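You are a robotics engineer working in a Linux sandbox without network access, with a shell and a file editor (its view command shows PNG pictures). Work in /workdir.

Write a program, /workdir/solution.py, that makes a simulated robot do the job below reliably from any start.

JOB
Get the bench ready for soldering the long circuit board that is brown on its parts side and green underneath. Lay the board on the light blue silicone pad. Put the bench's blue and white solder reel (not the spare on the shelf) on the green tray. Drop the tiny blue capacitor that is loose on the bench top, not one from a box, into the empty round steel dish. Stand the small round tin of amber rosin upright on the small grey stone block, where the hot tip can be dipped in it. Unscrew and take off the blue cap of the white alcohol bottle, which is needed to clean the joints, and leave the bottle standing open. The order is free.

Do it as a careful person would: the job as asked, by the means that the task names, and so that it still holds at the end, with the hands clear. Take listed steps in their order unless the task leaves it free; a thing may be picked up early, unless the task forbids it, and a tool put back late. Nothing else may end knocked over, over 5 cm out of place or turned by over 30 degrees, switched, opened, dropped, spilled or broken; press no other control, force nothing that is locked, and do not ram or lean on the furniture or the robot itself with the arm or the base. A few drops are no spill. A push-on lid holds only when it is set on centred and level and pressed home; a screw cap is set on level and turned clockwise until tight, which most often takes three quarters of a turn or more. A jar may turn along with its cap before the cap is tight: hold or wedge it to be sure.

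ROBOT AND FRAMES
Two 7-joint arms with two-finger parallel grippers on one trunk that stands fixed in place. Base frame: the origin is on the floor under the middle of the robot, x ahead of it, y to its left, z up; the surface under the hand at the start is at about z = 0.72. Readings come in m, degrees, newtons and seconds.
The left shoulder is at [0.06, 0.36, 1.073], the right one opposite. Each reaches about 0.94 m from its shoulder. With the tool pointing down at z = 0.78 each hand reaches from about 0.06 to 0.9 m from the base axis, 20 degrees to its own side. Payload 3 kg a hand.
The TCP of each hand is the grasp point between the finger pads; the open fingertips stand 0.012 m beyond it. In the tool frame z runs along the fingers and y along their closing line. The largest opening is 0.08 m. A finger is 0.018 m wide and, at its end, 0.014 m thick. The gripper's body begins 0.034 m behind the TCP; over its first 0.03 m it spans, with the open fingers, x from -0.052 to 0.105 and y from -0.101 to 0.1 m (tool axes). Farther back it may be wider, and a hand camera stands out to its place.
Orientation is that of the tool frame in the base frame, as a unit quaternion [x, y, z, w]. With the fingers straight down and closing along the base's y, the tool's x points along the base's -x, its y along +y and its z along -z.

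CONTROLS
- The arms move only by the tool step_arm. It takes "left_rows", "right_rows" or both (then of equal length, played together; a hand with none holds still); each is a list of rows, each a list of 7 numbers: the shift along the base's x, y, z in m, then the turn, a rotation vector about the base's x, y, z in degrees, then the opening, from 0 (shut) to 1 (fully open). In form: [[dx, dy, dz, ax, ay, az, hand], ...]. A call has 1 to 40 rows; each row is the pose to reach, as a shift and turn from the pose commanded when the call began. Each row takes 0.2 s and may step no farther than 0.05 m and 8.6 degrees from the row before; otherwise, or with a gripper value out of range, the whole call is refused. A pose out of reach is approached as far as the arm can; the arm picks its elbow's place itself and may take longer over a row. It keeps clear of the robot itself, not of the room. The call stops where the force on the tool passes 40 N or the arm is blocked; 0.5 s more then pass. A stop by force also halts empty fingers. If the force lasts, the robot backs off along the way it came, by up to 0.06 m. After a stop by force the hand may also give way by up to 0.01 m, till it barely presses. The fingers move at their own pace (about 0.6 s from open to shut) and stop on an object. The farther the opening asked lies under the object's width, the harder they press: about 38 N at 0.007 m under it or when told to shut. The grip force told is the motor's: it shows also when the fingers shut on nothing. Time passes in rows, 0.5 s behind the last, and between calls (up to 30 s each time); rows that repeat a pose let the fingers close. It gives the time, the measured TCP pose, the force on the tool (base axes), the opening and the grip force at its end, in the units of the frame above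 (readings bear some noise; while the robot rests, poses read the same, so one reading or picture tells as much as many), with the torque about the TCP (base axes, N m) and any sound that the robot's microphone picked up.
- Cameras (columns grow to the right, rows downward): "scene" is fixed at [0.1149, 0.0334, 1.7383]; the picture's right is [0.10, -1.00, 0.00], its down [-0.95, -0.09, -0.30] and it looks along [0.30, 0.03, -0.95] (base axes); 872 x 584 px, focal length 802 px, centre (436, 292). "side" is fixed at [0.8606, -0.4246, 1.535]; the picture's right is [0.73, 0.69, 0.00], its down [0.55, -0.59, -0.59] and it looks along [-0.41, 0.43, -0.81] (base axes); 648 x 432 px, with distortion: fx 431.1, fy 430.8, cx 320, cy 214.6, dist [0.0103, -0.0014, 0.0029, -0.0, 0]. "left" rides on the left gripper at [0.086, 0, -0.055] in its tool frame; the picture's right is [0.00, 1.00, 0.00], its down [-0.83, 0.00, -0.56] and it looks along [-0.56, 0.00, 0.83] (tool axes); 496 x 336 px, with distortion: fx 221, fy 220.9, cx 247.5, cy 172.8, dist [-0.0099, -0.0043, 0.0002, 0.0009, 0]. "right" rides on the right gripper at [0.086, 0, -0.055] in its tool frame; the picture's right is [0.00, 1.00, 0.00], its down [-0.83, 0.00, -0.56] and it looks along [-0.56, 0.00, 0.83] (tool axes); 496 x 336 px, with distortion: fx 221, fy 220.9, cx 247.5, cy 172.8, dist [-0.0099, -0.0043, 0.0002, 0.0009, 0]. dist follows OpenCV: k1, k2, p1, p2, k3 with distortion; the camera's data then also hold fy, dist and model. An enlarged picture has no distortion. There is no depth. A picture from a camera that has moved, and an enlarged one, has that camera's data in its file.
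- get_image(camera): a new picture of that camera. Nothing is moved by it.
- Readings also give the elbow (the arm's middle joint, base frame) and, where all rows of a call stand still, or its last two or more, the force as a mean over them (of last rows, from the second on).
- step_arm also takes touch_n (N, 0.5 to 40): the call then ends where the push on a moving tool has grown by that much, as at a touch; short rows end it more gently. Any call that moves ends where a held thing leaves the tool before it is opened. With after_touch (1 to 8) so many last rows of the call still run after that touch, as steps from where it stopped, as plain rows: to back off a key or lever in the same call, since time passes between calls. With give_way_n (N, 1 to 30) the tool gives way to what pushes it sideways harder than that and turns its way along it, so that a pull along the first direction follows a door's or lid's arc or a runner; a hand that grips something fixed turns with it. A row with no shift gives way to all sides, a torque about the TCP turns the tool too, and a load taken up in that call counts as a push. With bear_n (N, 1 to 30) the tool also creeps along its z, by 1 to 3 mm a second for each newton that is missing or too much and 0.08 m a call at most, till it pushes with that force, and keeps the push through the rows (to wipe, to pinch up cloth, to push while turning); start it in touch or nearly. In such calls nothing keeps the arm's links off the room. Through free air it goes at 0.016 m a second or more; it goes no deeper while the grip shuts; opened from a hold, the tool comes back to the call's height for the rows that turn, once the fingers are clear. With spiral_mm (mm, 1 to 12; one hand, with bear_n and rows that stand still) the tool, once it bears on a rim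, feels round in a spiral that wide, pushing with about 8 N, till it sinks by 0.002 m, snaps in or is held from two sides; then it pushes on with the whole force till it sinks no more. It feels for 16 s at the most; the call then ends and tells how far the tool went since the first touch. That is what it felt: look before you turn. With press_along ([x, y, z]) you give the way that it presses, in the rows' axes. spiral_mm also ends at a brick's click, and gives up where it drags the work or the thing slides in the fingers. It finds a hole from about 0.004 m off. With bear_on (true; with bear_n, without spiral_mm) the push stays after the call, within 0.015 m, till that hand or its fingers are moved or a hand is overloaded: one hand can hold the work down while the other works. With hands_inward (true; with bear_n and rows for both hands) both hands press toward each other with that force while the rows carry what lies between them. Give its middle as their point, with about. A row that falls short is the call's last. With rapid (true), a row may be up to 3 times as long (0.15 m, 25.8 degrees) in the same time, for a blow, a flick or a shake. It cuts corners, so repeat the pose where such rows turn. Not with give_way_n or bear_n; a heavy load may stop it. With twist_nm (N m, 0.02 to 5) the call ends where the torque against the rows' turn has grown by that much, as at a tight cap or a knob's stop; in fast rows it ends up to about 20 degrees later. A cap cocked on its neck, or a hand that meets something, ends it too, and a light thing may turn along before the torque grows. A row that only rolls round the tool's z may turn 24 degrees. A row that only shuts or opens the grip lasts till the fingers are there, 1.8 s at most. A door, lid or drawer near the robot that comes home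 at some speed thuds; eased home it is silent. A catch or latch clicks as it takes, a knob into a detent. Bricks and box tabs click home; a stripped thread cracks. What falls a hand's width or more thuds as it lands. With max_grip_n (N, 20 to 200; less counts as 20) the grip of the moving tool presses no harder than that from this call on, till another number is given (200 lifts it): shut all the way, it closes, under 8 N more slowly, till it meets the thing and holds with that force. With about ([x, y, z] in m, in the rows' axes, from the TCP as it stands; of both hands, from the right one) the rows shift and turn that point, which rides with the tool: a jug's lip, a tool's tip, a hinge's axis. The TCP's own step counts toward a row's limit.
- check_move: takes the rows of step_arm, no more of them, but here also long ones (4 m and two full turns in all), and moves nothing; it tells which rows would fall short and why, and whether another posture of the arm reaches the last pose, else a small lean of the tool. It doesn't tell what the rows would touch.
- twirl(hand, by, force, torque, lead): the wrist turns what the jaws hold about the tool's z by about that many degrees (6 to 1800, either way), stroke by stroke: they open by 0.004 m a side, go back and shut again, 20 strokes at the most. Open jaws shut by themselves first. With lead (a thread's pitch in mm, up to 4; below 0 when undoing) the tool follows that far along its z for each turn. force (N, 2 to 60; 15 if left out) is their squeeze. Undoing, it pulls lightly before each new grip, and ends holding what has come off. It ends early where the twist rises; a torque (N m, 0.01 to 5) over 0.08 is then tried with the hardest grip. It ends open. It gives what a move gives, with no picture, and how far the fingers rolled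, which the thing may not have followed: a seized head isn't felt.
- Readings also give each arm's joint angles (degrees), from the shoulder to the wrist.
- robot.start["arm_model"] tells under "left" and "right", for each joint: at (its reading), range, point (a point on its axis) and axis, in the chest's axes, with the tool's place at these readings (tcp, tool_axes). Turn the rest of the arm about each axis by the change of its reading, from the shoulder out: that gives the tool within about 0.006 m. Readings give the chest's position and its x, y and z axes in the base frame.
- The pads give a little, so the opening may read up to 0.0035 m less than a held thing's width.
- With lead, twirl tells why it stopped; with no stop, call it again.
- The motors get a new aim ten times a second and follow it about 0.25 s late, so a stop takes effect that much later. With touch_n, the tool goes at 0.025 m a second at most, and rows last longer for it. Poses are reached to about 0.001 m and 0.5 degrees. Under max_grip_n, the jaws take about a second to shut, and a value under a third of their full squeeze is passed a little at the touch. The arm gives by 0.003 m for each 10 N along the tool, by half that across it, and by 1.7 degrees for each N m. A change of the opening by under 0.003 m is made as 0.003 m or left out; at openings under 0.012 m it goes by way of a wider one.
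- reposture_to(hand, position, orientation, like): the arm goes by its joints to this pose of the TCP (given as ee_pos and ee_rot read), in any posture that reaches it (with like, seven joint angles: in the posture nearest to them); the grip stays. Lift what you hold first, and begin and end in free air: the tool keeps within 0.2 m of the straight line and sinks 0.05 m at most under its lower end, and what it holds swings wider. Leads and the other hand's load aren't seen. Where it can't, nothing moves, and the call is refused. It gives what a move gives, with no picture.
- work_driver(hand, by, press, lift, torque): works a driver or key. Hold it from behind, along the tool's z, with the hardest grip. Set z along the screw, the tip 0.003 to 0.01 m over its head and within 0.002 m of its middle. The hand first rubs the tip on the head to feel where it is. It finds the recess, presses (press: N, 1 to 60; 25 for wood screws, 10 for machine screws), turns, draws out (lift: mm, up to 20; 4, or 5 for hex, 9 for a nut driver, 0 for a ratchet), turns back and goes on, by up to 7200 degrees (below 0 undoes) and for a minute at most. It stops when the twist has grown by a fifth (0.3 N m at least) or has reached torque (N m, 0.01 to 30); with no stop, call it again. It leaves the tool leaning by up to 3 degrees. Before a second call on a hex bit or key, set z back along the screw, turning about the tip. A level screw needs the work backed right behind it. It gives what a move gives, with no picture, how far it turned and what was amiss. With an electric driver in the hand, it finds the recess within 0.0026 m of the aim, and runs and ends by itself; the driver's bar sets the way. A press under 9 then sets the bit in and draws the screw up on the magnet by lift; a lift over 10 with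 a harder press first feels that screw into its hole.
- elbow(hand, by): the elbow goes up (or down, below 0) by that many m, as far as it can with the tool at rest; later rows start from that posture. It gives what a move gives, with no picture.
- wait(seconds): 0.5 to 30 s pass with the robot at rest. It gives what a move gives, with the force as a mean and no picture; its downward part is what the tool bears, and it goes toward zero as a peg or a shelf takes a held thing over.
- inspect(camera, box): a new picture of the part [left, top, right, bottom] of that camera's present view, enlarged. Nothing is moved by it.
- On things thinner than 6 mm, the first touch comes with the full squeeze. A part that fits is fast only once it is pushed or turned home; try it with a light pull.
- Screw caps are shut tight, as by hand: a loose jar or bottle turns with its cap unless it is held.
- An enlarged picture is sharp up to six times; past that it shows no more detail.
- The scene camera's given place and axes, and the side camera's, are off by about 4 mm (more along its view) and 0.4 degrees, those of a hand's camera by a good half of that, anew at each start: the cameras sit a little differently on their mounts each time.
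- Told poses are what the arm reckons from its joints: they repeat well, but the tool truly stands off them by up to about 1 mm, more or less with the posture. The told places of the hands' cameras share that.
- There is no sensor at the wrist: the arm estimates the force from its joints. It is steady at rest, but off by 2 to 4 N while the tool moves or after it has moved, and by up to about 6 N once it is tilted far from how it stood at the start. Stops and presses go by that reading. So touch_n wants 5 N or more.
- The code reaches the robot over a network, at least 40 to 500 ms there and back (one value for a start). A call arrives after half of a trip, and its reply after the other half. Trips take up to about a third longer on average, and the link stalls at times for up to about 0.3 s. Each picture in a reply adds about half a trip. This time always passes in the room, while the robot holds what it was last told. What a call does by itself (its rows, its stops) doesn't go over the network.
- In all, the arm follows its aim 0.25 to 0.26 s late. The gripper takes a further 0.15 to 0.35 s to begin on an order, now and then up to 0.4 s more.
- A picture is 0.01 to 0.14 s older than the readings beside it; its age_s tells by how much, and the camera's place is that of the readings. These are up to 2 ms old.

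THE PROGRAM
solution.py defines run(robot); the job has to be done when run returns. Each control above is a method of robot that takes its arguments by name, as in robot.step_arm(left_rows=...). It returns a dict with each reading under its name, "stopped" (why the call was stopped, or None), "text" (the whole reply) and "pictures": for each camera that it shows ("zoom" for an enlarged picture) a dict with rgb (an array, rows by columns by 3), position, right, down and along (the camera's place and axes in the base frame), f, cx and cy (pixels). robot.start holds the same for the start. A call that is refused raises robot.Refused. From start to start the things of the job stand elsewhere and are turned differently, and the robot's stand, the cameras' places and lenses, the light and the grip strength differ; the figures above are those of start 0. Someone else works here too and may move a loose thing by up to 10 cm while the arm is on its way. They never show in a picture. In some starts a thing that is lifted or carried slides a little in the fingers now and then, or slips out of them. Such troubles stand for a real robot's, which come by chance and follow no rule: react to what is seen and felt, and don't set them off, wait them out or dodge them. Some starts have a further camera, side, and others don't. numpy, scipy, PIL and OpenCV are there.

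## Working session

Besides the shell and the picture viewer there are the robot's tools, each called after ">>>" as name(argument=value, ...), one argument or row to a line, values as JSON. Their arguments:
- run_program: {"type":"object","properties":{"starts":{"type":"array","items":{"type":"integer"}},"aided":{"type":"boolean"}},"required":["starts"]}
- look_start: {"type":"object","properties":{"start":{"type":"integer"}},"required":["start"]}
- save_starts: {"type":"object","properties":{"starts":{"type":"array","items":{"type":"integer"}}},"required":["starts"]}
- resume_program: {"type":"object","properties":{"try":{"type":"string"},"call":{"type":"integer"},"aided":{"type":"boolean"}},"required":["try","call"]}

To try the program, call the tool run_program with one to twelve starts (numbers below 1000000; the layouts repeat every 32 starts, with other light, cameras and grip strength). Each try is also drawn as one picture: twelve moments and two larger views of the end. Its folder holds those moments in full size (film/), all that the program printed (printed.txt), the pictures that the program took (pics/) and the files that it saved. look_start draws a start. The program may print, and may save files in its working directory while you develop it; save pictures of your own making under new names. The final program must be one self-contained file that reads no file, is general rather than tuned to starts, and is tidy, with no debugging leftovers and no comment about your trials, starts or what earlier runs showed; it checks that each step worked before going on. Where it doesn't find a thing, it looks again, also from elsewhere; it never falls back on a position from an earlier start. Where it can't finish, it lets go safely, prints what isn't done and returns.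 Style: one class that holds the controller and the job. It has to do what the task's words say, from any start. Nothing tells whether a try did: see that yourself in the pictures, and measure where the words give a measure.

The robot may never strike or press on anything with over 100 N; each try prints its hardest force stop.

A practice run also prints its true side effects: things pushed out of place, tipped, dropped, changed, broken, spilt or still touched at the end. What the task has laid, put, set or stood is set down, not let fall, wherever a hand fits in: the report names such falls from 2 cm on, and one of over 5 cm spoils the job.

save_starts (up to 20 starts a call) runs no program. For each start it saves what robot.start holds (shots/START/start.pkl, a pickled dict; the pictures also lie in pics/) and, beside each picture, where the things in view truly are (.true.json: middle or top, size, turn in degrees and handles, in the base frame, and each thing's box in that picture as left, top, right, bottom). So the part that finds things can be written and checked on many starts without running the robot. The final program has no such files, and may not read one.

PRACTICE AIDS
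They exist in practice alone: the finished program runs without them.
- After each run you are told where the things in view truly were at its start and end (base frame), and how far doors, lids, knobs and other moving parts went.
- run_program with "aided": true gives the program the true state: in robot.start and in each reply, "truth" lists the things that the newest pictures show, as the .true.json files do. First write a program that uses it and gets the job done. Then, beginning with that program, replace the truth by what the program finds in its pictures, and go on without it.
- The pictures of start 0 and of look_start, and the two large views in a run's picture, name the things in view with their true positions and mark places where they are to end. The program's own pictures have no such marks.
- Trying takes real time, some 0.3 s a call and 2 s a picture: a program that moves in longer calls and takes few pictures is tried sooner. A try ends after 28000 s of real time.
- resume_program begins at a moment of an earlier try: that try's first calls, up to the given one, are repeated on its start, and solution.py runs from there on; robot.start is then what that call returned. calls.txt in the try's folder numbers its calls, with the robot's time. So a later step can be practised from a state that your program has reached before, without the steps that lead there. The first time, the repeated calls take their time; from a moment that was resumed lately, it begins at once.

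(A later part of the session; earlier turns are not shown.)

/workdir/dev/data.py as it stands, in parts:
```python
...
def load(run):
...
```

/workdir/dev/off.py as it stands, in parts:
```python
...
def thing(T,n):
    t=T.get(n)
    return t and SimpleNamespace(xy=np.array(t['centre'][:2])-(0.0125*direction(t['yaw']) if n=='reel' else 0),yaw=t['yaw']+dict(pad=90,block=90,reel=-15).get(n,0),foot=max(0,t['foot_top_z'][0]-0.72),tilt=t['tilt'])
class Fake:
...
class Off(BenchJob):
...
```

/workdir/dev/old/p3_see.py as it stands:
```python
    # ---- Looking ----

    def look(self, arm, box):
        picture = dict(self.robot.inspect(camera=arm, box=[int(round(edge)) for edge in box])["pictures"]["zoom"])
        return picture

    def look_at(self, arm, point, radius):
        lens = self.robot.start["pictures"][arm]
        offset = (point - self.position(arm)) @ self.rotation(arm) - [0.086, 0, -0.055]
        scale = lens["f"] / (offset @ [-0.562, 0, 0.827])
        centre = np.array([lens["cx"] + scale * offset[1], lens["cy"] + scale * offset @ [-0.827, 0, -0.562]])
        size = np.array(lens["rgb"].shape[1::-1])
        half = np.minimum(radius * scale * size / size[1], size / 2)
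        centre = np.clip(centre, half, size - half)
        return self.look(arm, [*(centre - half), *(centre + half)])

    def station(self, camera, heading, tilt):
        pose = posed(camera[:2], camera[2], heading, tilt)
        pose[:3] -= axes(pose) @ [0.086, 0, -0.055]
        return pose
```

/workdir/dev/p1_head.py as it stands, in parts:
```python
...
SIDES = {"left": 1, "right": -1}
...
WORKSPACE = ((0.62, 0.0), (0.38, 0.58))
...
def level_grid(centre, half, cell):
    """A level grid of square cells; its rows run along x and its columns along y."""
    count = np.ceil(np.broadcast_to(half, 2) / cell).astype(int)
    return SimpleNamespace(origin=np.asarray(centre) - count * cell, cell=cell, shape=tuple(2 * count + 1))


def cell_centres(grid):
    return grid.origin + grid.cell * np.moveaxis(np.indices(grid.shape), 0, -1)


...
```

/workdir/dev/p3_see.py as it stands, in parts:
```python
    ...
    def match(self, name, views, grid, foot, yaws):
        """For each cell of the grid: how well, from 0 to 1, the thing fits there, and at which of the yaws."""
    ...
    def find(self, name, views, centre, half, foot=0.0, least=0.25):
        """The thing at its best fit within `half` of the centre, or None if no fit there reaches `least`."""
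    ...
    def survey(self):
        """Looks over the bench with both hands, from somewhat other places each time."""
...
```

```bash
cd /workdir && cat dev/p3_see.py
```

```text
    # ---- Looking ----

    def look(self, arm, box):
        """A view: an enlarged picture from a hand's camera, its geometry, and which of its pixels count."""
        picture = self.robot.inspect(camera=arm, box=[int(edge) for edge in box])["pictures"]["zoom"]
        lens = np.array([[picture["f"], 0, picture["cx"] - 0.5], [0, picture["f"], picture["cy"] - 0.5], [0, 0, 1]])
        return SimpleNamespace(
            arm=arm, rgb=picture["rgb"], clear=np.ones(picture["rgb"].shape[:2], np.uint8), lens=lens,
            place=np.array(picture["position"]), axes=np.array([picture[way] for way in ("right", "down", "along")]))

    def look_at(self, arm, point, radius):
        camera = self.robot.start["pictures"][arm]
        offset = CAMERA_AXES @ ((point - self.position(arm)) @ self.rotation(arm) - CAMERA_PLACE)
        size, scale = np.array(camera["rgb"].shape[1::-1]), camera["f"] / max(offset[2], 0.02)
        half = size * min(radius * scale / size[1], 0.5)
        centre = np.clip([camera["cx"], camera["cy"]] + scale * offset[:2], half, size - half)
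        return self.look(arm, [*(centre - half), *(centre + half)])

    def optics(self, view):
        """The camera's place, put right for how it sits on its mount, and the matrix that projects from there."""
        mount = self.mount[view.arm]
        return view.place + mount[:3] @ view.axes, view.lens @ Rotation.from_rotvec(mount[3:]).as_matrix() @ view.axes

    def pixels(self, view, points):
        place, projection = self.optics(view)
        rays = (points - place) @ projection.T
        return rays[..., :2] / np.maximum(rays[..., 2:], 0.02)

    def blank(self, views, name):
        """Takes the pixels that a thing covers out of the views."""
        thing = self.things[name]
        outline = thing.xy + outline_points(name, 0.004) @ direction([thing.yaw, thing.yaw + 90])
        points = np.vstack([posed(outline, BENCH + z, 0, 0)[:, :3] for z in (0, thing.foot + SHAPES[name][1])])
        for view in views:
            cv2.fillConvexPoly(view.clear, cv2.convexHull(self.pixels(view, points).astype(np.int32)), 0)

    def evidence(self, views, grid, height, colours):
        """Maps of what the views show in a level plane: how many see each cell, and their mean of the two
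        parts of the edge field and of each colour."""
        layers = np.zeros((3 + len(colours), *grid.shape), np.float32)
        for view in views:
            place, projection = self.optics(view)
            corner = np.append(grid.origin, BENCH + height) - place
            warp = projection @ np.column_stack([[0, grid.cell, 0], [grid.cell, 0, 0], corner])
            seen = cv2.erode(cv2.warpPerspective(view.clear, warp, grid.shape[::-1], flags=cv2.WARP_INVERSE_MAP), None)
            left, top, width, depth = cv2.boundingRect(seen)
            if not width:
                continue
            cells_per_pixel = -corner[2] / view.lens[0, 0] / grid.cell
            picture = np.log((view.rgb * self.balance[view.arm] + 8) / np.float32(WOOD[0] + 8))
            picture = cv2.warpPerspective(
                cv2.GaussianBlur(picture, (0, 0), max(0.6, 0.45 / cells_per_pixel)),
                warp @ [[1, 0, left], [0, 1, top], [0, 0, 1]], (width, depth),
                flags=cv2.WARP_INVERSE_MAP | cv2.INTER_LINEAR, borderMode=cv2.BORDER_REPLICATE)
            shown = [np.ones((depth, width)), *edge_field(picture, 0.03 / max(1, cells_per_pixel))]
            shown += [colour_share(picture, colour) for colour in colours]
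            part = np.s_[..., top:top + depth, left:left + width]
            layers[part] += seen[part] * np.array(shown, np.float32)
        layers[1:] /= np.maximum(layers[0], 1)
        return layers

    def match(self, name, views, grid, foot, yaws):
        """For each cell of the grid: how well, from 0 to 1, the thing fits there, and at which of the yaws."""
        height, edges, bands = LOOKS[name]
        colours = [band[0].replace("ground", "steel" if foot else "wood") for band in bands]
        layers = self.evidence(views, grid, foot + height, colours)
        layers[3:, layers[0] == 0] = 0.7  # What is out of sight hardly speaks against a fit.
        around = cell_centres(level_grid([0, 0], np.linalg.norm(SHAPES[name][0]) + bands[-1][2], grid.cell))
        best, best_yaw = np.zeros(grid.shape), np.zeros(grid.shape)
        for yaw in yaws if len(SHAPES[name][0]) == 2 else [0.0]:
            distance = outline_distance(name, SimpleNamespace(xy=0, yaw=yaw), around)
            x, y = np.gradient(distance / grid.cell)
            line = sum(np.exp(-((distance - edge) / (0.8 * grid.cell)) ** 2) for edge in edges)
            line /= line.sum()
            fit = correlated(layers[1], line * (x * x - y * y)) + correlated(layers[2], line * 2 * x * y)
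            for layer, (_, inner, outer, share) in zip(layers[3:], bands):
                band = (distance > inner) & (distance < outer)
                fit *= np.minimum(correlated(layer, band / (band.sum() * share)), 1)
            best_yaw[fit > best] = yaw
            best = np.maximum(best, fit)
        return best, best_yaw

    def find(self, name, views, centre, half, foot=0.0, least=0.25):
        """The thing at its best fit within `half` of the centre, or None if no fit there reaches `least`."""
        radius, cell = np.linalg.norm(SHAPES[name][0]), np.clip(SHAPES[name][0][-1] / 8, 0.0015, 0.004)
        step = np.degrees(2 * cell / radius)
        coarse = level_grid(centre, np.add(half, radius + 0.016), cell)
        fits, yaws = self.match(name, views, coarse, foot, np.arange(0, 180, step))
        places = cell_centres(coarse)
        fits[(np.abs(places - centre) > np.add(half, cell)).any(-1)] = 0
        peaks = np.argwhere((fits == ndimage.maximum_filter(fits, 9)) & (fits > max(least, fits.max()) / 3))
        found = []
        for peak in sorted(map(tuple, peaks), key=lambda cell_index: -fits[cell_index])[:8]:
            fine = level_grid(places[peak], radius + 0.02, cell / 3)
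            fit, yaw = self.match(name, views, fine, foot, yaws[peak] + step * np.linspace(-1, 1, 9))
            top = np.unravel_index(fit.argmax(), fit.shape)
            found.append(SimpleNamespace(xy=cell_centres(fine)[top], yaw=yaw[top], foot=foot, fit=fit[top]))
        thing = max((thing for thing in found if thing.fit > least), key=lambda thing: thing.fit, default=None)
        if thing and name == "reel":
            # The reel's yaw points to the cyan side of its label, where the end of the wire sticks out.
            label = level_grid(thing.xy, 0.016, 0.001)
            cyan = self.evidence(views, label, foot + LOOKS[name][0], ["cyan"])[3]
            thing.yaw = bearing((cyan[..., None] * (cell_centres(label) - thing.xy)).sum((0, 1)))
        return thing

    def confirm(self, arm, name, within=0.01, adopt=True):
        """Whether a close look shows a thing where it was; with `adopt`, its place is taken from this look.
        A thing that was missed here before, and that a survey has found here since, counts as there."""
        thing = self.things[name]
        view = self.look_at(arm, np.append(thing.xy, BENCH + thing.foot + LOOKS[name][0]), SHAPES[name][0][0] + 0.03)
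        found = self.find(name, [view], thing.xy, 0.025, thing.foot, least=0.12)
        if found and np.linalg.norm(found.xy - thing.xy) < within:
            if adopt:
                self.things[name] = found
            return True
        self.missed.append((name, thing.xy, self.surveys))
        return any(other == name and np.linalg.norm(xy - thing.xy) < 0.005 and surveys < self.surveys
                   for other, xy, surveys in self.missed)

    def recognise(self, views):
        """Finds all things anew. A goal that is hidden under its thing keeps the place where it was last seen."""
        known, self.things = self.things, {}
        found = {"cap": self.find("cap", views, *WORKSPACE, CAP_SEAT)}
        if found["cap"]:
            found["bottle"] = SimpleNamespace(xy=found["cap"].xy, yaw=0.0, foot=0.0)
        else:
            found["bottle"] = self.find("bottle", views, *WORKSPACE)
            found["cap"] = self.find("cap", views, *WORKSPACE)
        if found["bottle"]:
            self.things["bottle"] = found["bottle"]
            self.blank(views, "bottle")
        for name, goal in GOALS.items():
            found[goal.name] = self.find(goal.name, views, *WORKSPACE)
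            support = found[goal.name] or known.get(goal.name)
            on_top = support and self.find(name, views, support.xy, SHAPES[goal.name][0][0], goal.rest)
            if on_top and outline_distance(goal.name, support, on_top.xy) < 0:
                found[name], found[goal.name] = on_top, support
            else:
                found[name] = self.find(name, views, *WORKSPACE)
        self.things = {name: thing for name, thing in found.items() if thing}

    def calibrate(self, views):
        """Finds how the cameras sit on their mounts, so that all views agree on where the things are."""
        names = [name for name in ("reel", "tin", "block", "capacitor", "dish", "pad", "cap") if name in self.things]
        marks = []
        for view, (index, name) in product(views, enumerate(names)):
            thing = self.things[name]
            found = self.find(name, [view], thing.xy, 0.008, thing.foot, least=0.55)
            if found:
                height = BENCH + thing.foot + LOOKS[name][0]
                marks.append((view, index, np.append(thing.xy, height), self.pixels(view, np.append(found.xy, height))))

        def misfit(values):
            mounts, shifts = values[:12].reshape(2, 6), values[12:].reshape(-1, 2)
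            self.mount = dict(zip(SIDES, mounts))
            errors = [(self.pixels(view, point + [*shifts[index], 0]) - pixel) / 0.6
                      for view, index, point, pixel in marks]
            return np.concatenate([*errors, *(mounts / [0.002, 0.002, 0.003, 0.003, 0.003, 0.004]), values[12:] / 0.05])

        values = least_squares(misfit, np.zeros(12 + 2 * len(names)), x_scale=0.003, loss="soft_l1").x
        self.mount = dict(zip(SIDES, values[:12].reshape(2, 6)))

    def map_bench(self, views):
        """Maps the bench's edge, its bare wood, and the clutter on it: all is taken as low, what is broad as tall."""
        for name in self.things:
            self.blank(views, name)
        grid = level_grid(WORKSPACE[0], np.add(WORKSPACE[1], 0.1), 0.002)
        seen, _, _, wood = self.evidence(views, grid, 0.003, ["wood"])
        parts = ndimage.label(ndimage.binary_opening(wood > 0.7, iterations=6))[0]
        broad = (parts > 0) & (np.bincount(parts.ravel())[parts] * grid.cell ** 2 > 0.008)
        bench = cv2.fillConvexPoly(np.zeros(grid.shape), cv2.convexHull(cv2.findNonZero(broad.astype(np.uint8))), 1) > 0
        behind_edge = np.logical_or.accumulate(ndimage.binary_erosion(bench, iterations=8))
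        clutter = ndimage.binary_opening(behind_edge & (seen > 0) & (wood < 0.35), np.ones((2, 2)))
        tall = ndimage.binary_opening(ndimage.binary_closing(clutter, iterations=2), iterations=6)
        tall = ndimage.binary_dilation(tall, iterations=6, mask=clutter)
        self.clutter = [(signed_distance(clutter, grid), 0.009), (signed_distance(tall, grid), 0.055)]
        self.bare = signed_distance(~bench | (wood < 0.5), grid)
        self.inland = signed_distance(~bench, grid)

    def survey(self):
        """Looks over the bench with both hands, from somewhat other places each time."""
        shift = np.append(0.03 * direction(137.5 * self.surveys), [0, 0, 0])
        views = []
        for arm in sorted(SIDES, key=self.parked):
            if not (self.park(OTHER[arm]) or self.park(arm) and self.park(OTHER[arm])):
                continue
            rows, columns = self.robot.start["pictures"][arm]["rgb"].shape[:2]
            own = []
            for station in STATIONS:
                self.swing(arm, mirrored(station, arm) + shift)
                own += [self.look(arm, [left, 0, left + 2 * columns / 3, 2 * rows / 3]) for left in (0, columns / 3)]
            self.balance.setdefault(arm, (WOOD / self.wood_colour(own)).astype(np.float32))
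            views += own
        if views:
            self.recognise(views)
            if not self.surveys:
                self.calibrate(views)
            self.map_bench(views)
            self.surveys += 1

    def wood_colour(self, views):
        """The colour that most of the bench in front of the robot has."""
        xy = cell_centres(level_grid([0.57, 0.0], [0.15, 0.3], 0.01)).reshape(-1, 2)
        colours = []
        for view in views:
            pixels = self.pixels(view, posed(xy, BENCH, 0, 0)[:, :3])
            column, row = pixels[((pixels > 0) & (pixels < view.clear.shape[::-1])).all(1)].astype(int).T
            colours.append(view.rgb[row, column])
        return np.median(np.vstack(colours), 0)
```

```bash
cd /workdir && cat dev/p4_job.py; cat dev/build.sh dev/off.py dev/spy.py dev/data.py dev/lg solution.py
```

```text
    # ---- Carrying ----

    @staticmethod
    def mark(gap, ease):
        """0 for a pose with plenty of free space and ease, and the lower the less it has of either."""
        return (np.interp(gap, [-0.02, 0, 0.005, 0.012, 0.03], [-20, -4, -1.2, -0.3, 0])
                + np.interp(ease, [-12, -8, 0, 10, 20, 35, 50], [-99, -8, -4, -1.8, -0.8, -0.2, 0]))

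    def rate(self, arm, poses, opening, skip, load=None):
        """For poses at the bench: the postures there and aloft, and a mark for each."""
        low, aloft, ease = self.descents(arm, poses, HOVER)
        stages = np.stack([poses, raised(poses, 0.025), backed(poses, HOVER)], 1)
        gaps = [self.gap(self.hand_points(stages, opening), skip).min(1), self.gap(self.arm_balls(arm, low)) - 0.05]
        if load is not None:
            gaps.append(self.gap(load, skip) + 0.003)
        return low, aloft, self.mark(np.min(gaps, 0), ease)

    def grudge(self, name, arm, headings, field):
        """How much speaks against these headings of an arm because attempts like them have failed."""
        return sum(0.2 + 0.6 * (np.abs(wrapped(headings - getattr(plan, field))) < 25)
                   for plan in self.failed if (plan.name, plan.arm) == (name, arm))

    def plan_carry(self, name):
        """Chooses the arm, the tilt and the headings for taking a thing and for setting it down."""
        goal, grip = GOALS[name], GRIPS[name]
        thing, support = self.things[name], self.things[goal.name]
        holds, picks, places, skew = [(tilt, 0) for tilt in (0, 15, 25, 35, 42, 50)], HEADINGS, HEADINGS, 0
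        if name == "board":
            holds = [(0, along) for along in (0, 0.02, -0.02, 0.04, -0.04, 0.06, -0.06)]
            picks, places = thing.yaw + np.array([0.0, 180.0]), support.yaw + HEADINGS
            skew = np.abs(wrapped(HEADINGS, 180)) / 40
        elif name == "reel":
            picks = thing.yaw + HEADINGS[np.abs(wrapped(HEADINGS, 180)) <= 30]  # The fingers pass beside the wire.
        best = None
        for (tilt, along), arm in product(holds, SIDES):
            awkward = tilt / 40 + 30 * abs(along)
            stretch = np.linalg.norm([thing.xy, support.xy] - self.chain[arm].point[0, :2], axis=1).max()
            if best and best.mark > -awkward - 0.1 or stretch > 0.82 + tilt / 350 + abs(along):
                continue
            pick = grasp_pose(name, thing.xy, thing.foot, picks, tilt, along)
            place = grasp_pose(name, support.xy, goal.rest, places, tilt, along)
            both = [name, goal.name]
            pick_joints, aloft, pick_mark = self.rate(arm, pick, grip.before, both if thing.foot else [name])
            place_joints, _, place_mark = self.rate(arm, place, grip.after, both, self.load_points(name, place, along))
            pick_mark -= self.grudge(name, arm, picks, "pick")
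            place_mark -= self.grudge(name, arm, places, "place") + skew
            marks = pick_mark[:, None] + place_mark - 0.1 * np.abs(pick_joints[:, 6:] - place_joints[:, 6]) - awkward
            i, j = np.unravel_index(marks.argmax(), marks.shape)
            if marks[i, j] > (best.mark if best else -25):
                turn = self.heading_change(arm, pick_joints[i], place_joints[j])
                best = SimpleNamespace(name=name, arm=arm, tilt=tilt, along=along, pick=picks[i],
                                       place=picks[i] + turn, joints=aloft[i], mark=marks[i, j])
        return best

    def pick_pose(self, plan):
        thing = self.things[plan.name]
        heading = plan.pick + (wrapped(thing.yaw - plan.pick, 180) if plan.name == "board" else 0)
        return grasp_pose(plan.name, thing.xy, thing.foot, heading, plan.tilt, plan.along)

    def rest_pose(self, xy, foot, heading):
        """Where the tool stands when the held thing rests at a place."""
        return grasp_pose(self.load.name, xy, foot + self.load.higher, heading, self.load.tilt, self.load.along)

    def pick(self, plan):
        """Takes a thing up, after a look from above and another just before the fingers go round it."""
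        name, arm, grip = plan.name, plan.arm, GRIPS[plan.name]
        self.opening[arm] = grip.before
        if not (self.park(OTHER[arm]) and self.approach(arm, backed(self.pick_pose(plan), HOVER), plan.joints)
                and self.confirm(arm, name)):
            return False
        pose = self.pick_pose(plan)
        if not (self.creep(arm, raised(pose, 0.03)) and self.confirm(arm, name, adopt=False)):
            return False
        on_wood = name == "board" and not self.things[name].foot  # The thin board is pinched right at the wood.
        over = self.feel_down(arm, pose, past=0.003 * on_wood)
        if over > grip.slack:
            return False
        higher = over + 0.002 if over > 0.0015 and not on_wood else 0.0
        if higher:
            self.move(arm, raised(pose, higher))
        self.grip(arm, 0)
        if not self.holds(arm, name):
            self.grip(arm, grip.before)
            return False
        self.load = SimpleNamespace(name=name, arm=arm, tilt=plan.tilt, along=plan.along, heading=pose[3], higher=higher)
        return self.move(arm, raised(pose, 0.03), pace=0.008) and self.loaded()

    def way_to(self, end):
        """The corners of a way for the held thing: round what is tall, and no higher than the rest calls for."""
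        load = self.load
        start = self.pose(load.arm, load.heading)
        across = np.append(direction(bearing(end - start) + 90), [0, 0, 0])
        for lift, aside in product(np.arange(0, 0.13, 0.02), (0, 0.06, -0.06, 0.12, -0.12, 0.2, -0.2)):
            corners = at_height(np.array([start, (start + end) / 2 + aside * across, end]), max(start[2], end[2]) + lift)
            way = legs(corners[0], corners[1:], 0.015)
            points = np.hstack([self.hand_points(way, self.width(load.arm)), self.load_points(load.name, way, load.along)])
            from_ends = np.minimum(np.arange(len(way)) + 1, np.arange(len(way))[::-1])
            if (self.gap(points, [load.name]) < 0.003 * np.minimum(from_ends, 5)).any():
                continue
            if not aside or self.inland(corners[1:2, :2]) > 0.04 and self.postures(load.arm, corners[1:2])[1] > 12:
                return corners
        return at_height(np.array([start, end]), BENCH + 0.18)

    def haul(self, end):
        corners = self.way_to(end)
        arrived = self.move(self.load.arm, *corners, end, pace=0.025)
        self.load.heading = end[3]
        return arrived and self.loaded()

    def set_down(self, pose):
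        """Lowers the held thing till it rests and lets go. It stays in the hand if it finds no rest there."""
        arm, name = self.load.arm, self.load.name
        rests = (self.creep(arm, raised(pose, 0.018)) and -0.0045 < self.feel_down(arm, pose, past=0.006) < 0.016
                 and self.loaded())
        if rests:
            if not GRIPS[name].tips:
                self.move(arm, raised(self.pose(arm), 0.0012))  # Or the fingertips would drag on what lies under them.
            self.grip(arm, GRIPS[name].after)
            self.load = None
        self.move(arm, raised(pose, 0.04), pace=0.015)
        return rests

    def lookout(self, pose):
        """A pose from which the loaded hand sees the goal. The board hides it unless it is held off to a side."""
        load = self.load
        if load.name != "board":
            return backed(pose, LOADED_HOVER)
        aside, over = np.array([[0.095, -0.095, 0.125, -0.125], [LOADED_HOVER, LOADED_HOVER, 0.135, 0.135]])
        poses = posed(pose[:2] + aside[:, None] * direction(pose[3] + 90), pose[2] + over, *pose[3:])
        marks = self.rate(load.arm, poses, 0.05, ["board"], self.load_points("board", poses, load.along))[2]
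        marks -= 20 * over + 2 * np.linalg.norm(poses[:, :3] - self.position(load.arm), axis=1)
        return poses[(marks - 3 * (self.inland(poses[:, :2]) < 0.03)).argmax()]

    def carry(self, plan):
        """One attempt to bring a thing to its goal; True if it is seen there afterwards."""
        name, arm, goal = plan.name, plan.arm, GOALS[plan.name]
        if not (self.pick(plan)
                and self.haul(self.lookout(self.rest_pose(self.things[goal.name].xy, goal.rest, plan.place)))
                and self.confirm(arm, goal.name, within=0.015)):
            return False
        xy = self.things[goal.name].xy
        pose = self.rest_pose(xy, goal.rest, plan.place)
        if not ((name != "board" or self.haul(raised(pose, 0.03))) and self.set_down(pose)):
            return False
        self.things[name] = SimpleNamespace(xy=xy, yaw=plan.place, foot=goal.rest)
        self.move(arm, backed(pose, HOVER))
        return self.confirm(arm, name, within=goal.leeway)

    def free_spots(self):
        """Poses at which the held thing would rest on bare wood, the best first."""
        load = self.load
        start = self.pose(load.arm, load.heading)
        spots = cell_centres(level_grid(start[:2], 0.25, 0.025)).reshape(-1, 1, 2)
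        poses = self.rest_pose(spots, 0.0, start[3] + np.arange(-90, 91, 45)).reshape(-1, 5)
        foot = self.load_points(load.name, poses, load.along)
        room = np.minimum(self.bare(foot[..., :2]).min(1), self.gap(foot, [load.name]))
        joints, ease = self.inverse(load.arm, poses, np.tile(self.joints(load.arm), (len(poses), 1)))
        gap = np.minimum(self.gap(self.hand_points(poses, GRIPS[load.name].before), [load.name]),
                         self.arm_gap({load.arm: joints, OTHER[load.arm]: self.joints(OTHER[load.arm])[None]}))
        marks = self.mark(np.minimum(gap, room - 0.008), ease) + 20 * np.minimum(self.inland(poses[:, :2]), 0.07)
        marks -= 3 * np.linalg.norm(poses[:, :2] - start[:2], axis=1)
        return poses[np.argsort(0.5 * np.abs(joints - self.joints(load.arm)).max(1) - marks)]

    def put_aside(self):
        """Sets down whatever is held: on bare wood close by or, failing that, gently where the hand is."""
        if self.loaded():
            for pose in self.free_spots()[:30:10]:
                if self.loaded() and self.haul(raised(pose, 0.03)):
                    self.set_down(pose)
        if self.loaded():
            self.creep(self.load.arm, at_height(self.pose(self.load.arm), BENCH + 0.01))
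            self.grip(self.load.arm, GRIPS[self.load.name].after)
        self.load = None

    # ---- The bottle ----

    def hold_pose(self, heading):
        return posed(self.things["cap"].xy + 0.003 * direction(heading), BENCH + HOLD_HEIGHT, heading, HOLD_TILT)

    def cap_pose(self, heading):
        return grasp_pose("cap", self.things["cap"].xy, CAP_SEAT, heading, TURN_TILT, CAP_ALONG)

    def waiting_pose(self, heading):
        """Where the hand with the cap waits while the other one leaves the bottle."""
        return posed(self.things["cap"].xy + 0.08 * direction(heading), BENCH + 0.16, heading, TURN_TILT)

    def plan_opening(self):
        """Chooses the hand that holds the bottle and the side that it comes from, so that both arms have room
        while they come, work and leave."""
        best = None
        hold, skip = self.hold_pose(HEADINGS), ["bottle", "cap"]
        stages = np.stack([backed(hold, by) for by in (0, STAND_OFF / 2, STAND_OFF)], 1)
        room = self.gap(self.hand_points(stages, FULL_OPENING), skip).min(1)
        for holder, turner in OTHER.items():
            parked = {arm: self.postures(arm, mirrored(PARK, arm)[None])[0] for arm in SIDES}
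            holding, holder_aloft, holder_ease = self.descents(holder, hold, STAND_OFF)
            behind, behind_ease = self.inverse(holder, backed(hold, STAND_OFF), holding)
            turning, turner_aloft, turner_ease = self.descents(turner, self.cap_pose(HEADINGS + 180), HOVER)
            waiting, waiting_ease = self.inverse(turner, self.waiting_pose(HEADINGS + 180), turning)
            balls = np.hstack([self.arm_balls(holder, joints) for joints in (holding, behind)])
            eases = [holder_ease, behind_ease, turner_ease, waiting_ease]
            gaps = [room, self.gap(balls, skip) - 0.048, balls[..., 2].min(1) - BENCH - 0.05]
            meetings = [(behind, turner_aloft), (holding, waiting), (holder_aloft, waiting)]
            for stroke in (-HALF_STROKE, HALF_STROKE):
                joints, ease = self.inverse(turner, self.cap_pose(HEADINGS + 180 + stroke), turning)
                eases.append(np.minimum(ease, 90 - np.degrees(np.abs(joints - turning).max(1))))
                meetings.append((holding, joints))
            for share in (0.15, 0.3, 0.5):
                meetings.append((holder_aloft + share * (parked[holder] - holder_aloft), waiting))
                meetings.append((behind, turner_aloft + share * (parked[turner] - turner_aloft)))
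            apart = np.min([self.arm_gap({holder: one, turner: other}) for one, other in meetings], 0)
            marks = (self.mark(np.min(gaps, 0), np.min(eases, 0)) - self.grudge("cap", holder, HEADINGS, "pick")
                     + np.interp(apart, [-0.04, 0, 0.03, 0.06], [-20, -4, -1, 0]))
            i = marks.argmax()
            if marks[i] > (best.mark if best else -15):
                best = SimpleNamespace(name="cap", arm=holder, pick=HEADINGS[i], joints=holder_aloft[i],
                                       turner_joints=turner_aloft[i], mark=marks[i])
        return best

    def turn(self, arm, heading, lift=0.0):
        """Swings the hand round the cap's axis to a heading, or as near as the arm gets, and tells that heading."""
        way = np.sign(heading - self.pose(arm, heading)[3])
        self.move(arm, raised(self.cap_pose(heading), lift))
        if "out of reach" in self.reading["text"]:
            heading = self.pose(arm, heading)[3] - 8 * way
            self.move(arm, raised(self.cap_pose(heading), lift))
        return heading

    def unscrew(self, arm, middle):
        """Turns the cap stroke by stroke until a light pull takes it off."""
        first, last = middle - HALF_STROKE, middle + HALF_STROKE
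        pose = self.cap_pose(middle)
        round_cap = self.creep(arm, raised(pose, 0.022)) and self.feel_down(arm, pose) < GRIPS["cap"].slack
        for _ in range(14 * round_cap):
            first = self.turn(arm, first)
            self.grip(arm, 0)
            if not self.holds(arm, "cap"):
                break
            last = self.turn(arm, last, lift=0.0008)
            pose, height = self.cap_pose(last), self.position(arm)[2]
            self.move(arm, raised(pose, 0.005), pace=0.002)
            follows = self.position(arm)[2] - height > 0.003
            if follows and self.move(arm, raised(pose, 0.025), pace=0.003, touch_n=8):
                self.load = SimpleNamespace(name="cap", arm=arm, tilt=TURN_TILT, along=CAP_ALONG, heading=middle, higher=0)
                self.uncapped = True
                return True
            self.move(arm, pose)
            self.grip(arm, GRIPS["cap"].after)
        self.grip(arm, GRIPS["cap"].before)
        self.move(arm, raised(self.pose(arm), 0.025))
        return False

    def open_bottle(self, plan):
        """One attempt to take the cap off; True if it came off and the holder has left the bottle."""
        holder, turner, facing = plan.arm, OTHER[plan.arm], plan.pick + 180
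        behind = backed(self.hold_pose(plan.pick), STAND_OFF)
        self.opening[holder] = FULL_OPENING
        if not (self.park(turner) and self.approach(holder, raised(behind, 0.13), plan.joints)
                and self.confirm(holder, "cap", adopt=False) and self.creep(holder, behind)):
            return False
        self.opening[turner] = GRIPS["cap"].before
        if not (self.approach(turner, backed(self.cap_pose(facing), HOVER), plan.turner_joints)
                and self.confirm(turner, "cap")):
            self.park(turner)
            return False
        hold = self.hold_pose(plan.pick)
        if self.creep(holder, backed(hold, 0.045), hold):
            self.grip(holder, 0)
        off = self.holds(holder, "bottle") and self.confirm(turner, "cap") and self.unscrew(turner, facing)
        self.move(turner, self.waiting_pose(facing), pace=0.02)
        self.grip(holder, FULL_OPENING)
        self.move(holder, backed(hold, STAND_OFF), pace=0.012)
        return self.park(holder) and off

    # ---- The job ----

    def placed(self, name):
        thing, support = self.things.get(name), self.things.get(GOALS[name].name)
        return bool(thing and support and thing.foot and np.linalg.norm(thing.xy - support.xy) < GOALS[name].leeway)

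    def capped(self):
        return "cap" in self.things and self.things["cap"].foot > 0

    def undone(self):
        steps = [f"the {name} is not seen at the {goal.name}" for name, goal in GOALS.items() if not self.placed(name)]
        if self.capped() or not self.uncapped or "bottle" not in self.things:
            steps.append("the bottle is not seen standing open")
        return steps

    def next_plan(self):
        """The easiest step that is left and not given up. The bottle is opened last, so that it cannot be spilt."""
        worth = [name for name in GRIPS if sum(plan.name == name for plan in self.failed) < ATTEMPTS]
        plans = [self.plan_carry(name) for name, goal in GOALS.items()
                 if name in worth and name in self.things and goal.name in self.things and not self.placed(name)]
        best = max(filter(None, plans), key=lambda plan: plan.mark, default=None)
        return best or (self.plan_opening() if "cap" in worth and self.capped() else None)

    def work(self):
        """Takes step after step until none is left or one fails. Tells whether there was any to take."""
        busy = False
        while plan := self.next_plan():
            busy = True
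            self.failed.append(plan)
            worked = self.open_bottle(plan) if plan.name == "cap" else self.carry(plan)
            self.put_aside()
            if worked:
                self.failed.pop()
            if not worked or plan.name == "cap":
                break
        return busy

    def run(self):
        """Looks and works by turns, until a look shows the job done or a few looks show nothing more to try."""
        idle = 0
        while idle < 3:
            try:
                self.put_aside()
                self.survey()
                if not self.undone():
                    break
                idle += not self.work()
            except self.robot.Refused as refusal:
                print("A call was refused:", refusal)
                idle += 1
        for arm in 2 * list(SIDES):
            self.park(arm)
        print("Not done: " + "; ".join(self.undone()) if self.undone() else "The bench is ready.")


def run(robot):
    BenchJob(robot).run()
cd /workdir/dev; cat p1_head.py p2_ctrl.py p3_see.py p4_job.py > job.py
"""offline harness on recorded pictures"""
import sys,time,pickle,glob,os
from job import *
from data import load
np.set_printoptions(suppress=True,linewidth=200)
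def thing(T,n):
    t=T.get(n)
    return t and SimpleNamespace(xy=np.array(t['centre'][:2])-(0.0125*direction(t['yaw']) if n=='reel' else 0),yaw=t['yaw']+dict(pad=90,block=90,reel=-15).get(n,0),foot=max(0,t['foot_top_z'][0]-0.72),tilt=t['tilt'])
class Fake:
    class Refused(Exception): pass
    def __init__(s): s.start=pickle.load(open('/workdir/shots/5/start.pkl','rb'));s.q=[]
    def inspect(s,camera,box):
        d=next(d for d in s.q if d['cam']==camera);s.q=[e for e in s.q if e is not d];return dict(pictures=dict(zoom=d['pic']))
class Off(BenchJob):
    def park(s,a): return True
    def swing(s,*a): return True
    def map_bench(s,v): s.views=v;super().map_bench(v)
def surveyed(run):
    D=load(run);j=Off(Fake());j.robot.q=[d for d in D if d['tag']=='survey'];j.survey();j.D=D;return j
def show(p): return p and '%s %s t%d a%.2f %d>%d m%.1f'%(p.name[:4],p.arm[0],getattr(p,'tilt',0),getattr(p,'along',0),p.pick,getattr(p,'place',0),p.mark)
def mapim(j):
    g=level_grid(WORKSPACE[0],np.add(WORKSPACE[1],0.03),0.003);xy=cell_centres(g)
    im=np.zeros((*g.shape,3),'u1');im[j.inland(xy)>0]=60;im[j.bare(xy)>0]=(70,100,130);im[j.clutter[0][0](xy)<0]=(0,255,255);im[j.clutter[1][0](xy)<0]=(0,0,255)
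    for n,t in j.things.items(): im[np.abs(outline_distance(n,t,xy))<.002]=255
    return im[::-1,::-1].copy()
if __name__=='__main__':
    from sheet import sheet
    ims=[]
    for run in sorted(glob.glob('../runs/009*')):
        t=time.time();j=surveyed(run);t1=time.time();T=[d for d in j.D if d['tag']=='scene'][0]['T']
        print(run[-3:],'%.0fs'%(t1-t),*['%s %.2f/%.1f'%(n[:4],t.fit,1000*np.linalg.norm(t.xy-thing(T,n).xy)) for n,t in j.things.items() if n!='bottle'],'yaw',[round(wrapped(j.things[n].yaw-thing(T,n).yaw,p)) for n,p in(('reel',360),('board',180),('pad',180))])
        print('   ',*[show(j.plan_carry(n))+' |' for n in GOALS],show(j.plan_opening()),'%.1fs'%(time.time()-t1));ims.append(mapim(j))
    sheet(ims[:8],'../view/a.png',4,0.9)
"""practice wrapper: logs calls and true movements"""
import numpy as np,time,pickle,cv2
NAMES={'board':'green control board','pad':'blue silicone heat pad','reel':'solder reel','tray':'green tray','capacitor':'new blue capacitor','dish':'steel dish','tin':'rosin tin','block':'grey abrasive block','bottle':'alcohol bottle','cap':'alcohol bottle cap'}
class Spy:
    def __init__(s,robot):
        s.r=robot;s.start=robot.start;s.Refused=robot.Refused;s.T={};s.n=0;s.f=open('log.txt','w');s.last=robot.start;s.note(robot.start);s.t0=time.time();s.tag='';s.k=0
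    def log(s,*a): print(*a,file=s.f,flush=True)
    def note(s,r):
        for t in r.get('truth',None) or []:
            if 'centre' in t and 'yaw' in t:
                o=s.T.get(t['name']);s.T[t['name']]=t
                if o and t['name']!='bulged capacitor' and (np.abs(np.subtract(o['centre'],t['centre'])).max()>0.0015 or abs(o['yaw']-t['yaw'])>3 or abs(o['tilt']-t['tilt'])>2):
                    s.log('      *',t['name'],t['centre'],t['yaw'],t['tilt'])
    def __getattr__(s,name):
        def call(**k):
            s.n+=1
            try: r=getattr(s.r,name)(**k)
            except s.Refused as e:
                s.log(s.n,name,'REFUSED',str(e)[:200]);raise
            if 'clock' in r:
                s.last=r
                h=k.get('hand') or('left' if 'left_rows' in k else 'right')
                ex=[l[:170] for l in r['text'].split('\n') if not l.startswith(('clock','left_','right_','chest')) and 'joints allow' not in l]
                ex=[('TOUCH '+l[11:17] if 'as much as was asked' in l else l) for l in ex]
                s.log(s.n,'%.0f'%r['clock'],name[:4],h[0],len(k.get(h+'_rows',[])),r[h+'_ee_pos'],'F',r[h+'_contact_force'],'w',r[h+'_gripper_width'],'%.0f'%r[h+'_finger_force'],'q',' '.join('%.0f'%a for a in r[h+'_joint angles']),*ex)
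            else: s.log(s.n,name,k.get('camera',''),s.tag,r['text'][:10] if name=='inspect' else r['text'][:200])
            s.note(r)
            for c,p in r['pictures'].items():
                p=dict(p);p['rgb']=cv2.imencode('.png',p['rgb'])[1]
                pickle.dump(dict(pic=p,cam=k.get('camera'),tag=s.tag,n=s.n,T={a:s.T.get(b) for a,b in NAMES.items()},reading={a:b for a,b in s.last.items() if a.startswith(('left_','right_'))}),open('pics.pkl','ab'))
            return r
        return call
import pickle,cv2,glob,numpy as np
def load(run):
    out=[]
    with open(run+'/pics.pkl','rb') as f:
        while True:
            try: d=pickle.load(f)
            except EOFError: break
            d['pic']['rgb']=cv2.imdecode(d['pic']['rgb'],1); d['run']=run; out.append(d)
    return out
#!/bin/sh
grep -v "film capac\|small capac\|^SWING True" $1/log.txt | sed 's/ step / /; s/, /,/g; s/alcohol //; s/green control //; s/np.float64//g; s/hand out of reach,approached as far as the arm can/OOR/; s/(1 is at the shoulder)//; s/stops so far.*//; s/hardest press of base,trunk or arm so far/HP/' | cut -c1-${2:-150}
import sys; sys.path.insert(0,'/workdir/dev')
from aided import run as _run
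def run(robot):
    _run(robot)
```

View /workdir/start0/pics/000_scene.png

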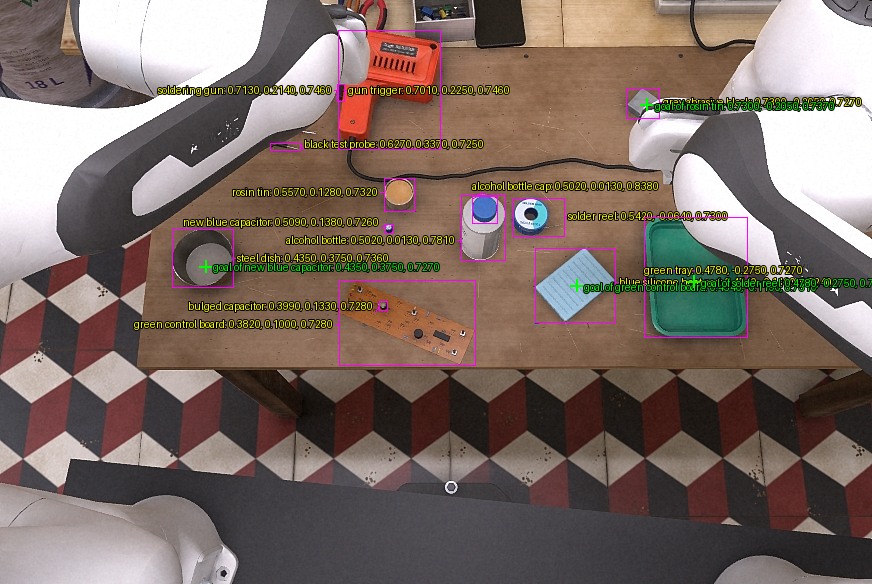

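```bash
cd /workdir/dev && cat aided.py sheet.py tr.py; ls ../runs/009_start102; du -sh ../runs; df -h /workdir | tail -1; python3 -c "
from data import load
D=load('../runs/009_start102')
for d in D: print(d['n'],d['cam'],d['tag'],d['pic']['rgb'].shape,d['pic']['f'])
"
```

```text
from job import *
from spy import *
class Aided(BenchJob):
    bare=None
    def map_value(s,m,xy):
        t=s.things0['tray']; d=(xy-t.xy)@direction(t.yaw)
        return np.minimum(0.1-np.abs(d),0.35-np.abs(xy[...,1]))
    def true(s,n):
        t=s.robot.T[NAMES[n]]
        return SimpleNamespace(xy=np.array(t['centre'][:2])-(0.0125*direction(t['yaw']) if n=='reel' else 0),yaw=t['yaw']+dict(pad=90,block=90,reel=-15).get(n,0),foot=max(0,t['foot_top_z'][0]-0.72))
    def survey(s,cal=True):
        for arm,k in SIDES.items():
            s.park(s.other(arm)) if arm=='left' else None
            s.opening[arm]=0.08
            if s.width(arm)<0.07: s.grip(arm,0.08)
            s.robot.tag='survey' if cal else 'final'
            for x,y,hd,tilt in((0.62,0.42,-90,10),(0.6,0.2,0,0),(0.46,0.1,0,25),(0.52,0.17,90,0))[0 if cal else 1:4 if cal else 3]:
                s.swing(arm,s.station([x,y*k,1.14],hd*k,tilt))
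                s.look(arm,[0,0,312,210]);s.look(arm,[184,0,496,210])
            if cal:
                s.robot.tag='fingers'
                s.look(arm,[110,150,386,336])
            s.park(arm)
        s.robot.tag='scene';s.robot.get_image(camera='scene')
        if cal:
            s.things={n:s.true(n) for n in SHAPES if n!='cap'}; s.things0=dict(s.things)
    def sight(s,arm,n):
        s.robot.tag='sight '+n;t=s.things[n]
        s.look_at(arm,np.array([*t.xy,BENCH+t.foot+SHAPES[n][1]]),SHAPES[n][0][0]+0.03)
        s.things[n]=s.true(n);return True
    def sight_load(s,arm,n):
        s.robot.tag='load '+n
        s.look_at(arm,s.position(arm),SHAPES[n][0][0]+0.02)
    def search(s,n):
        s.robot.tag='search '+n;s.robot.get_image(camera='scene');s.things[n]=s.true(n)
    def swing(s,arm,pose,joints=None):
        if joints is None: joints=s.postures(arm,pose[None])[0][0]
        ok=super().swing(arm,pose,joints);d=np.degrees(np.abs(s.joints(arm)-joints).max())
        if not ok or d>25: s.robot.log('SWING',ok,np.degrees(joints).round(),round(d))
        return ok
    def plan_carry(s,n,f):
        t=time.time();p=super().plan_carry(n,f);s.robot.log('PLAN',n,p and {k:np.round(v,2).tolist() if k!='arm' else v for k,v in vars(p).items()},'%.1fs'%(time.time()-t));return p
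    def plan_opening(s,f):
        t=time.time();p=super().plan_opening(f);s.robot.log('PLAN bottle',p and (p.holder,p.heading,round(p.mark,2),np.degrees(p.hold_joints).round(),np.degrees(p.turn_joints).round()),'%.1fs'%(time.time()-t));return p
def run(robot):
    t=time.time();Aided(Spy(robot)).run();print('real %.0f s'%(time.time()-t))
import sys,cv2,numpy as np
def sheet(paths,out,cols=2,scale=1.0,labels=None):
    ims=[]
    for i,p in enumerate(paths):
        im=cv2.imread(p) if isinstance(p,str) else p.copy()
        im=cv2.resize(im,None,fx=scale,fy=scale,interpolation=cv2.INTER_AREA if scale<1 else cv2.INTER_CUBIC)
        if labels: cv2.putText(im,str(labels[i]),(5,18),cv2.FONT_HERSHEY_SIMPLEX,0.6,(0,255,255),2)
        ims.append(im)
    h=max(i.shape[0] for i in ims);w=max(i.shape[1] for i in ims)
    rows=(len(ims)+cols-1)//cols
    S=np.zeros((rows*h,cols*w,3),np.uint8)
    for k,im in enumerate(ims):
        S[k//cols*h:k//cols*h+im.shape[0],k%cols*w:k%cols*w+im.shape[1]]=im
    cv2.imwrite(out,S)
import json,glob,pickle,numpy as np
def truth(s):
    T={}
    for f in sorted(glob.glob(f'shots/{s}/pics/*.true.json')):
        for t in json.load(open(f))['things']:
            if 'centre' in t: T.setdefault(t['name'],t)
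    return T
calls.txt
film
film.png
log.txt
mount_left.npy
mount_right.npy
pics
pics.pkl
printed.txt
solution.py
truemount_left.npy
truemount_right.npy
548M	../runs
/dev/vda        252G  2.2G   79G   3% /
3 left survey (331, 496, 3) 334.7
4 left survey (331, 496, 3) 336.4
6 left survey (331, 496, 3) 334.7
7 left survey (331, 496, 3) 336.4
9 left survey (331, 496, 3) 334.7
10 left survey (331, 496, 3) 336.4
12 left survey (331, 496, 3) 334.7
13 left survey (331, 496, 3) 336.4
14 left fingers (331, 496, 3) 387.4
17 right survey (331, 496, 3) 334.7
18 right survey (331, 496, 3) 336.4
20 right survey (331, 496, 3) 334.7
21 right survey (331, 496, 3) 336.4
23 right survey (331, 496, 3) 334.7
24 right survey (331, 496, 3) 336.4
26 right survey (331, 496, 3) 334.7
27 right survey (331, 496, 3) 336.4
28 right fingers (331, 496, 3) 387.4
30 scene scene (584, 872, 3) 641.4
34 left sight reel (331, 496, 3) 498.1
40 left sight tray (331, 496, 3) 234.1
41 left load reel (331, 496, 3) 360.2
46 left sight reel (331, 496, 3) 498.1
52 right sight tin (331, 496, 3) 519.3
58 right sight block (331, 496, 3) 591.4
59 right load tin (331, 496, 3) 383.4
64 right sight tin (331, 496, 3) 519.3
70 left sight capacitor (331, 496, 3) 783.6
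76 scene search capacitor (584, 872, 3) 641.4
83 right sight capacitor (331, 496, 3) 792.5
89 left sight capacitor (331, 496, 3) 792.5
94 right sight board (331, 496, 3) 217.6
101 right sight pad (331, 496, 3) 379.1
102 right load board (331, 496, 3) 208.9
108 right sight board (331, 496, 3) 217.6
114 left sight bottle (331, 496, 3) 593.9
118 right sight bottle (331, 496, 3) 519.0
121 right sight bottle (331, 496, 3) 515.2
```

```bash
cd /workdir/dev && sh build.sh && cat > o1.py <<'E'
from off import *
for run in sorted(glob.glob('../runs/009*'))[:10]:
    t=time.time();D=load(run);j=Off(Fake());j.robot.q=[d for d in D if d['tag']=='survey']
    T=[d for d in D if d['tag']=='scene'][0]['T']
    j.survey()
    V=j.views
    for v in V: v.clear[:]=1
    c=thing(T,'capacitor')
    out=[]
    m=j.mount
    for cal in (0,1):
        j.mount=m if cal else {a:np.zeros(6) for a in SIDES}
        g=level_grid(WORKSPACE[0],WORKSPACE[1],0.0015)
        f,_=j.match('capacitor',V,g,0,[0]);xy=cell_centres(g);near=np.linalg.norm(xy-c.xy,axis=-1)<0.012
        fo=j.find('capacitor',V,c.xy,0.01,least=0.02)
        k=np.unravel_index((f*~near).argmax(),f.shape)
        out.append('coarse %.2f vs %.2f at %s fine %.2f'%(f[near].max(),f[~near].max(),xy[k].round(2),fo.fit if fo else 0))
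    per=[j.find('capacitor',[v],c.xy,0.01,least=0.02) for v in V]
    print(run[-3:],c.xy.round(2),'capacitor' in j.things,*out,'|',*['%.2f'%p.fit for p in per if p],'%.0fs'%(time.time()-t))
E
python3 o1.py
```

```text
102 [0.54 0.44] False coarse 0.13 vs 0.13 at [0.4  0.04] fine 0.18 coarse 0.57 vs 0.13 at [0.4  0.04] fine 0.63 | 0.85 0.87 0.49 0.61 0.61 8s
103 [0.62 0.22] True coarse 0.45 vs 0.15 at [ 0.72 -0.57] fine 0.50 coarse 0.79 vs 0.12 at [0.33 0.56] fine 0.86 | 0.85 0.86 0.92 0.92 0.89 0.79 0.12 7s
105 [0.77 0.27] True coarse 0.56 vs 0.11 at [ 0.6  -0.21] fine 0.58 coarse 0.66 vs 0.14 at [ 0.6  -0.21] fine 0.73 | 0.85 0.87 0.83 0.80 0.56 8s
106 [0.4  0.14] True coarse 0.32 vs 0.13 at [ 0.55 -0.11] fine 0.36 coarse 0.73 vs 0.16 at [ 0.48 -0.16] fine 0.82 | 0.15 0.87 0.86 0.18 0.86 7s
108 [0.35 0.15] False coarse 0.20 vs 0.10 at [ 0.28 -0.57] fine 0.24 coarse 0.65 vs 0.10 at [ 0.46 -0.23] fine 0.71 | 0.68 0.85 0.87 0.83 0.75 8s
109 [0.4  0.07] True coarse 0.62 vs 0.10 at [0.29 0.56] fine 0.71 coarse 0.73 vs 0.10 at [ 0.71 -0.47] fine 0.76 | 0.43 0.61 0.88 7s
110 [0.45 0.36] True coarse 0.67 vs 0.13 at [ 0.5  -0.06] fine 0.71 coarse 0.72 vs 0.15 at [ 0.5  -0.07] fine 0.79 | 0.87 0.79 0.86 0.84 0.72 7s
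111 [0.59 0.41] False coarse 0.16 vs 0.17 at [ 0.52 -0.04] fine 0.17 coarse 0.59 vs 0.17 at [ 0.52 -0.03] fine 0.68 | 0.40 0.49 0.84 0.73 0.85 0.83 7s
112 [0.54 0.2 ] True coarse 0.52 vs 0.11 at [0.37 0.05] fine 0.59 coarse 0.84 vs 0.12 at [0.37 0.05] fine 0.90 | 0.88 0.88 0.96 0.95 0.96 0.95 0.88 7s
113 [0.4  0.32] True coarse 0.35 vs 0.12 at [0.26 0.56] fine 0.40 coarse 0.69 vs 0.13 at [ 0.43 -0.07] fine 0.78 | 0.85 0.79 0.79 0.85 0.69 7s
```

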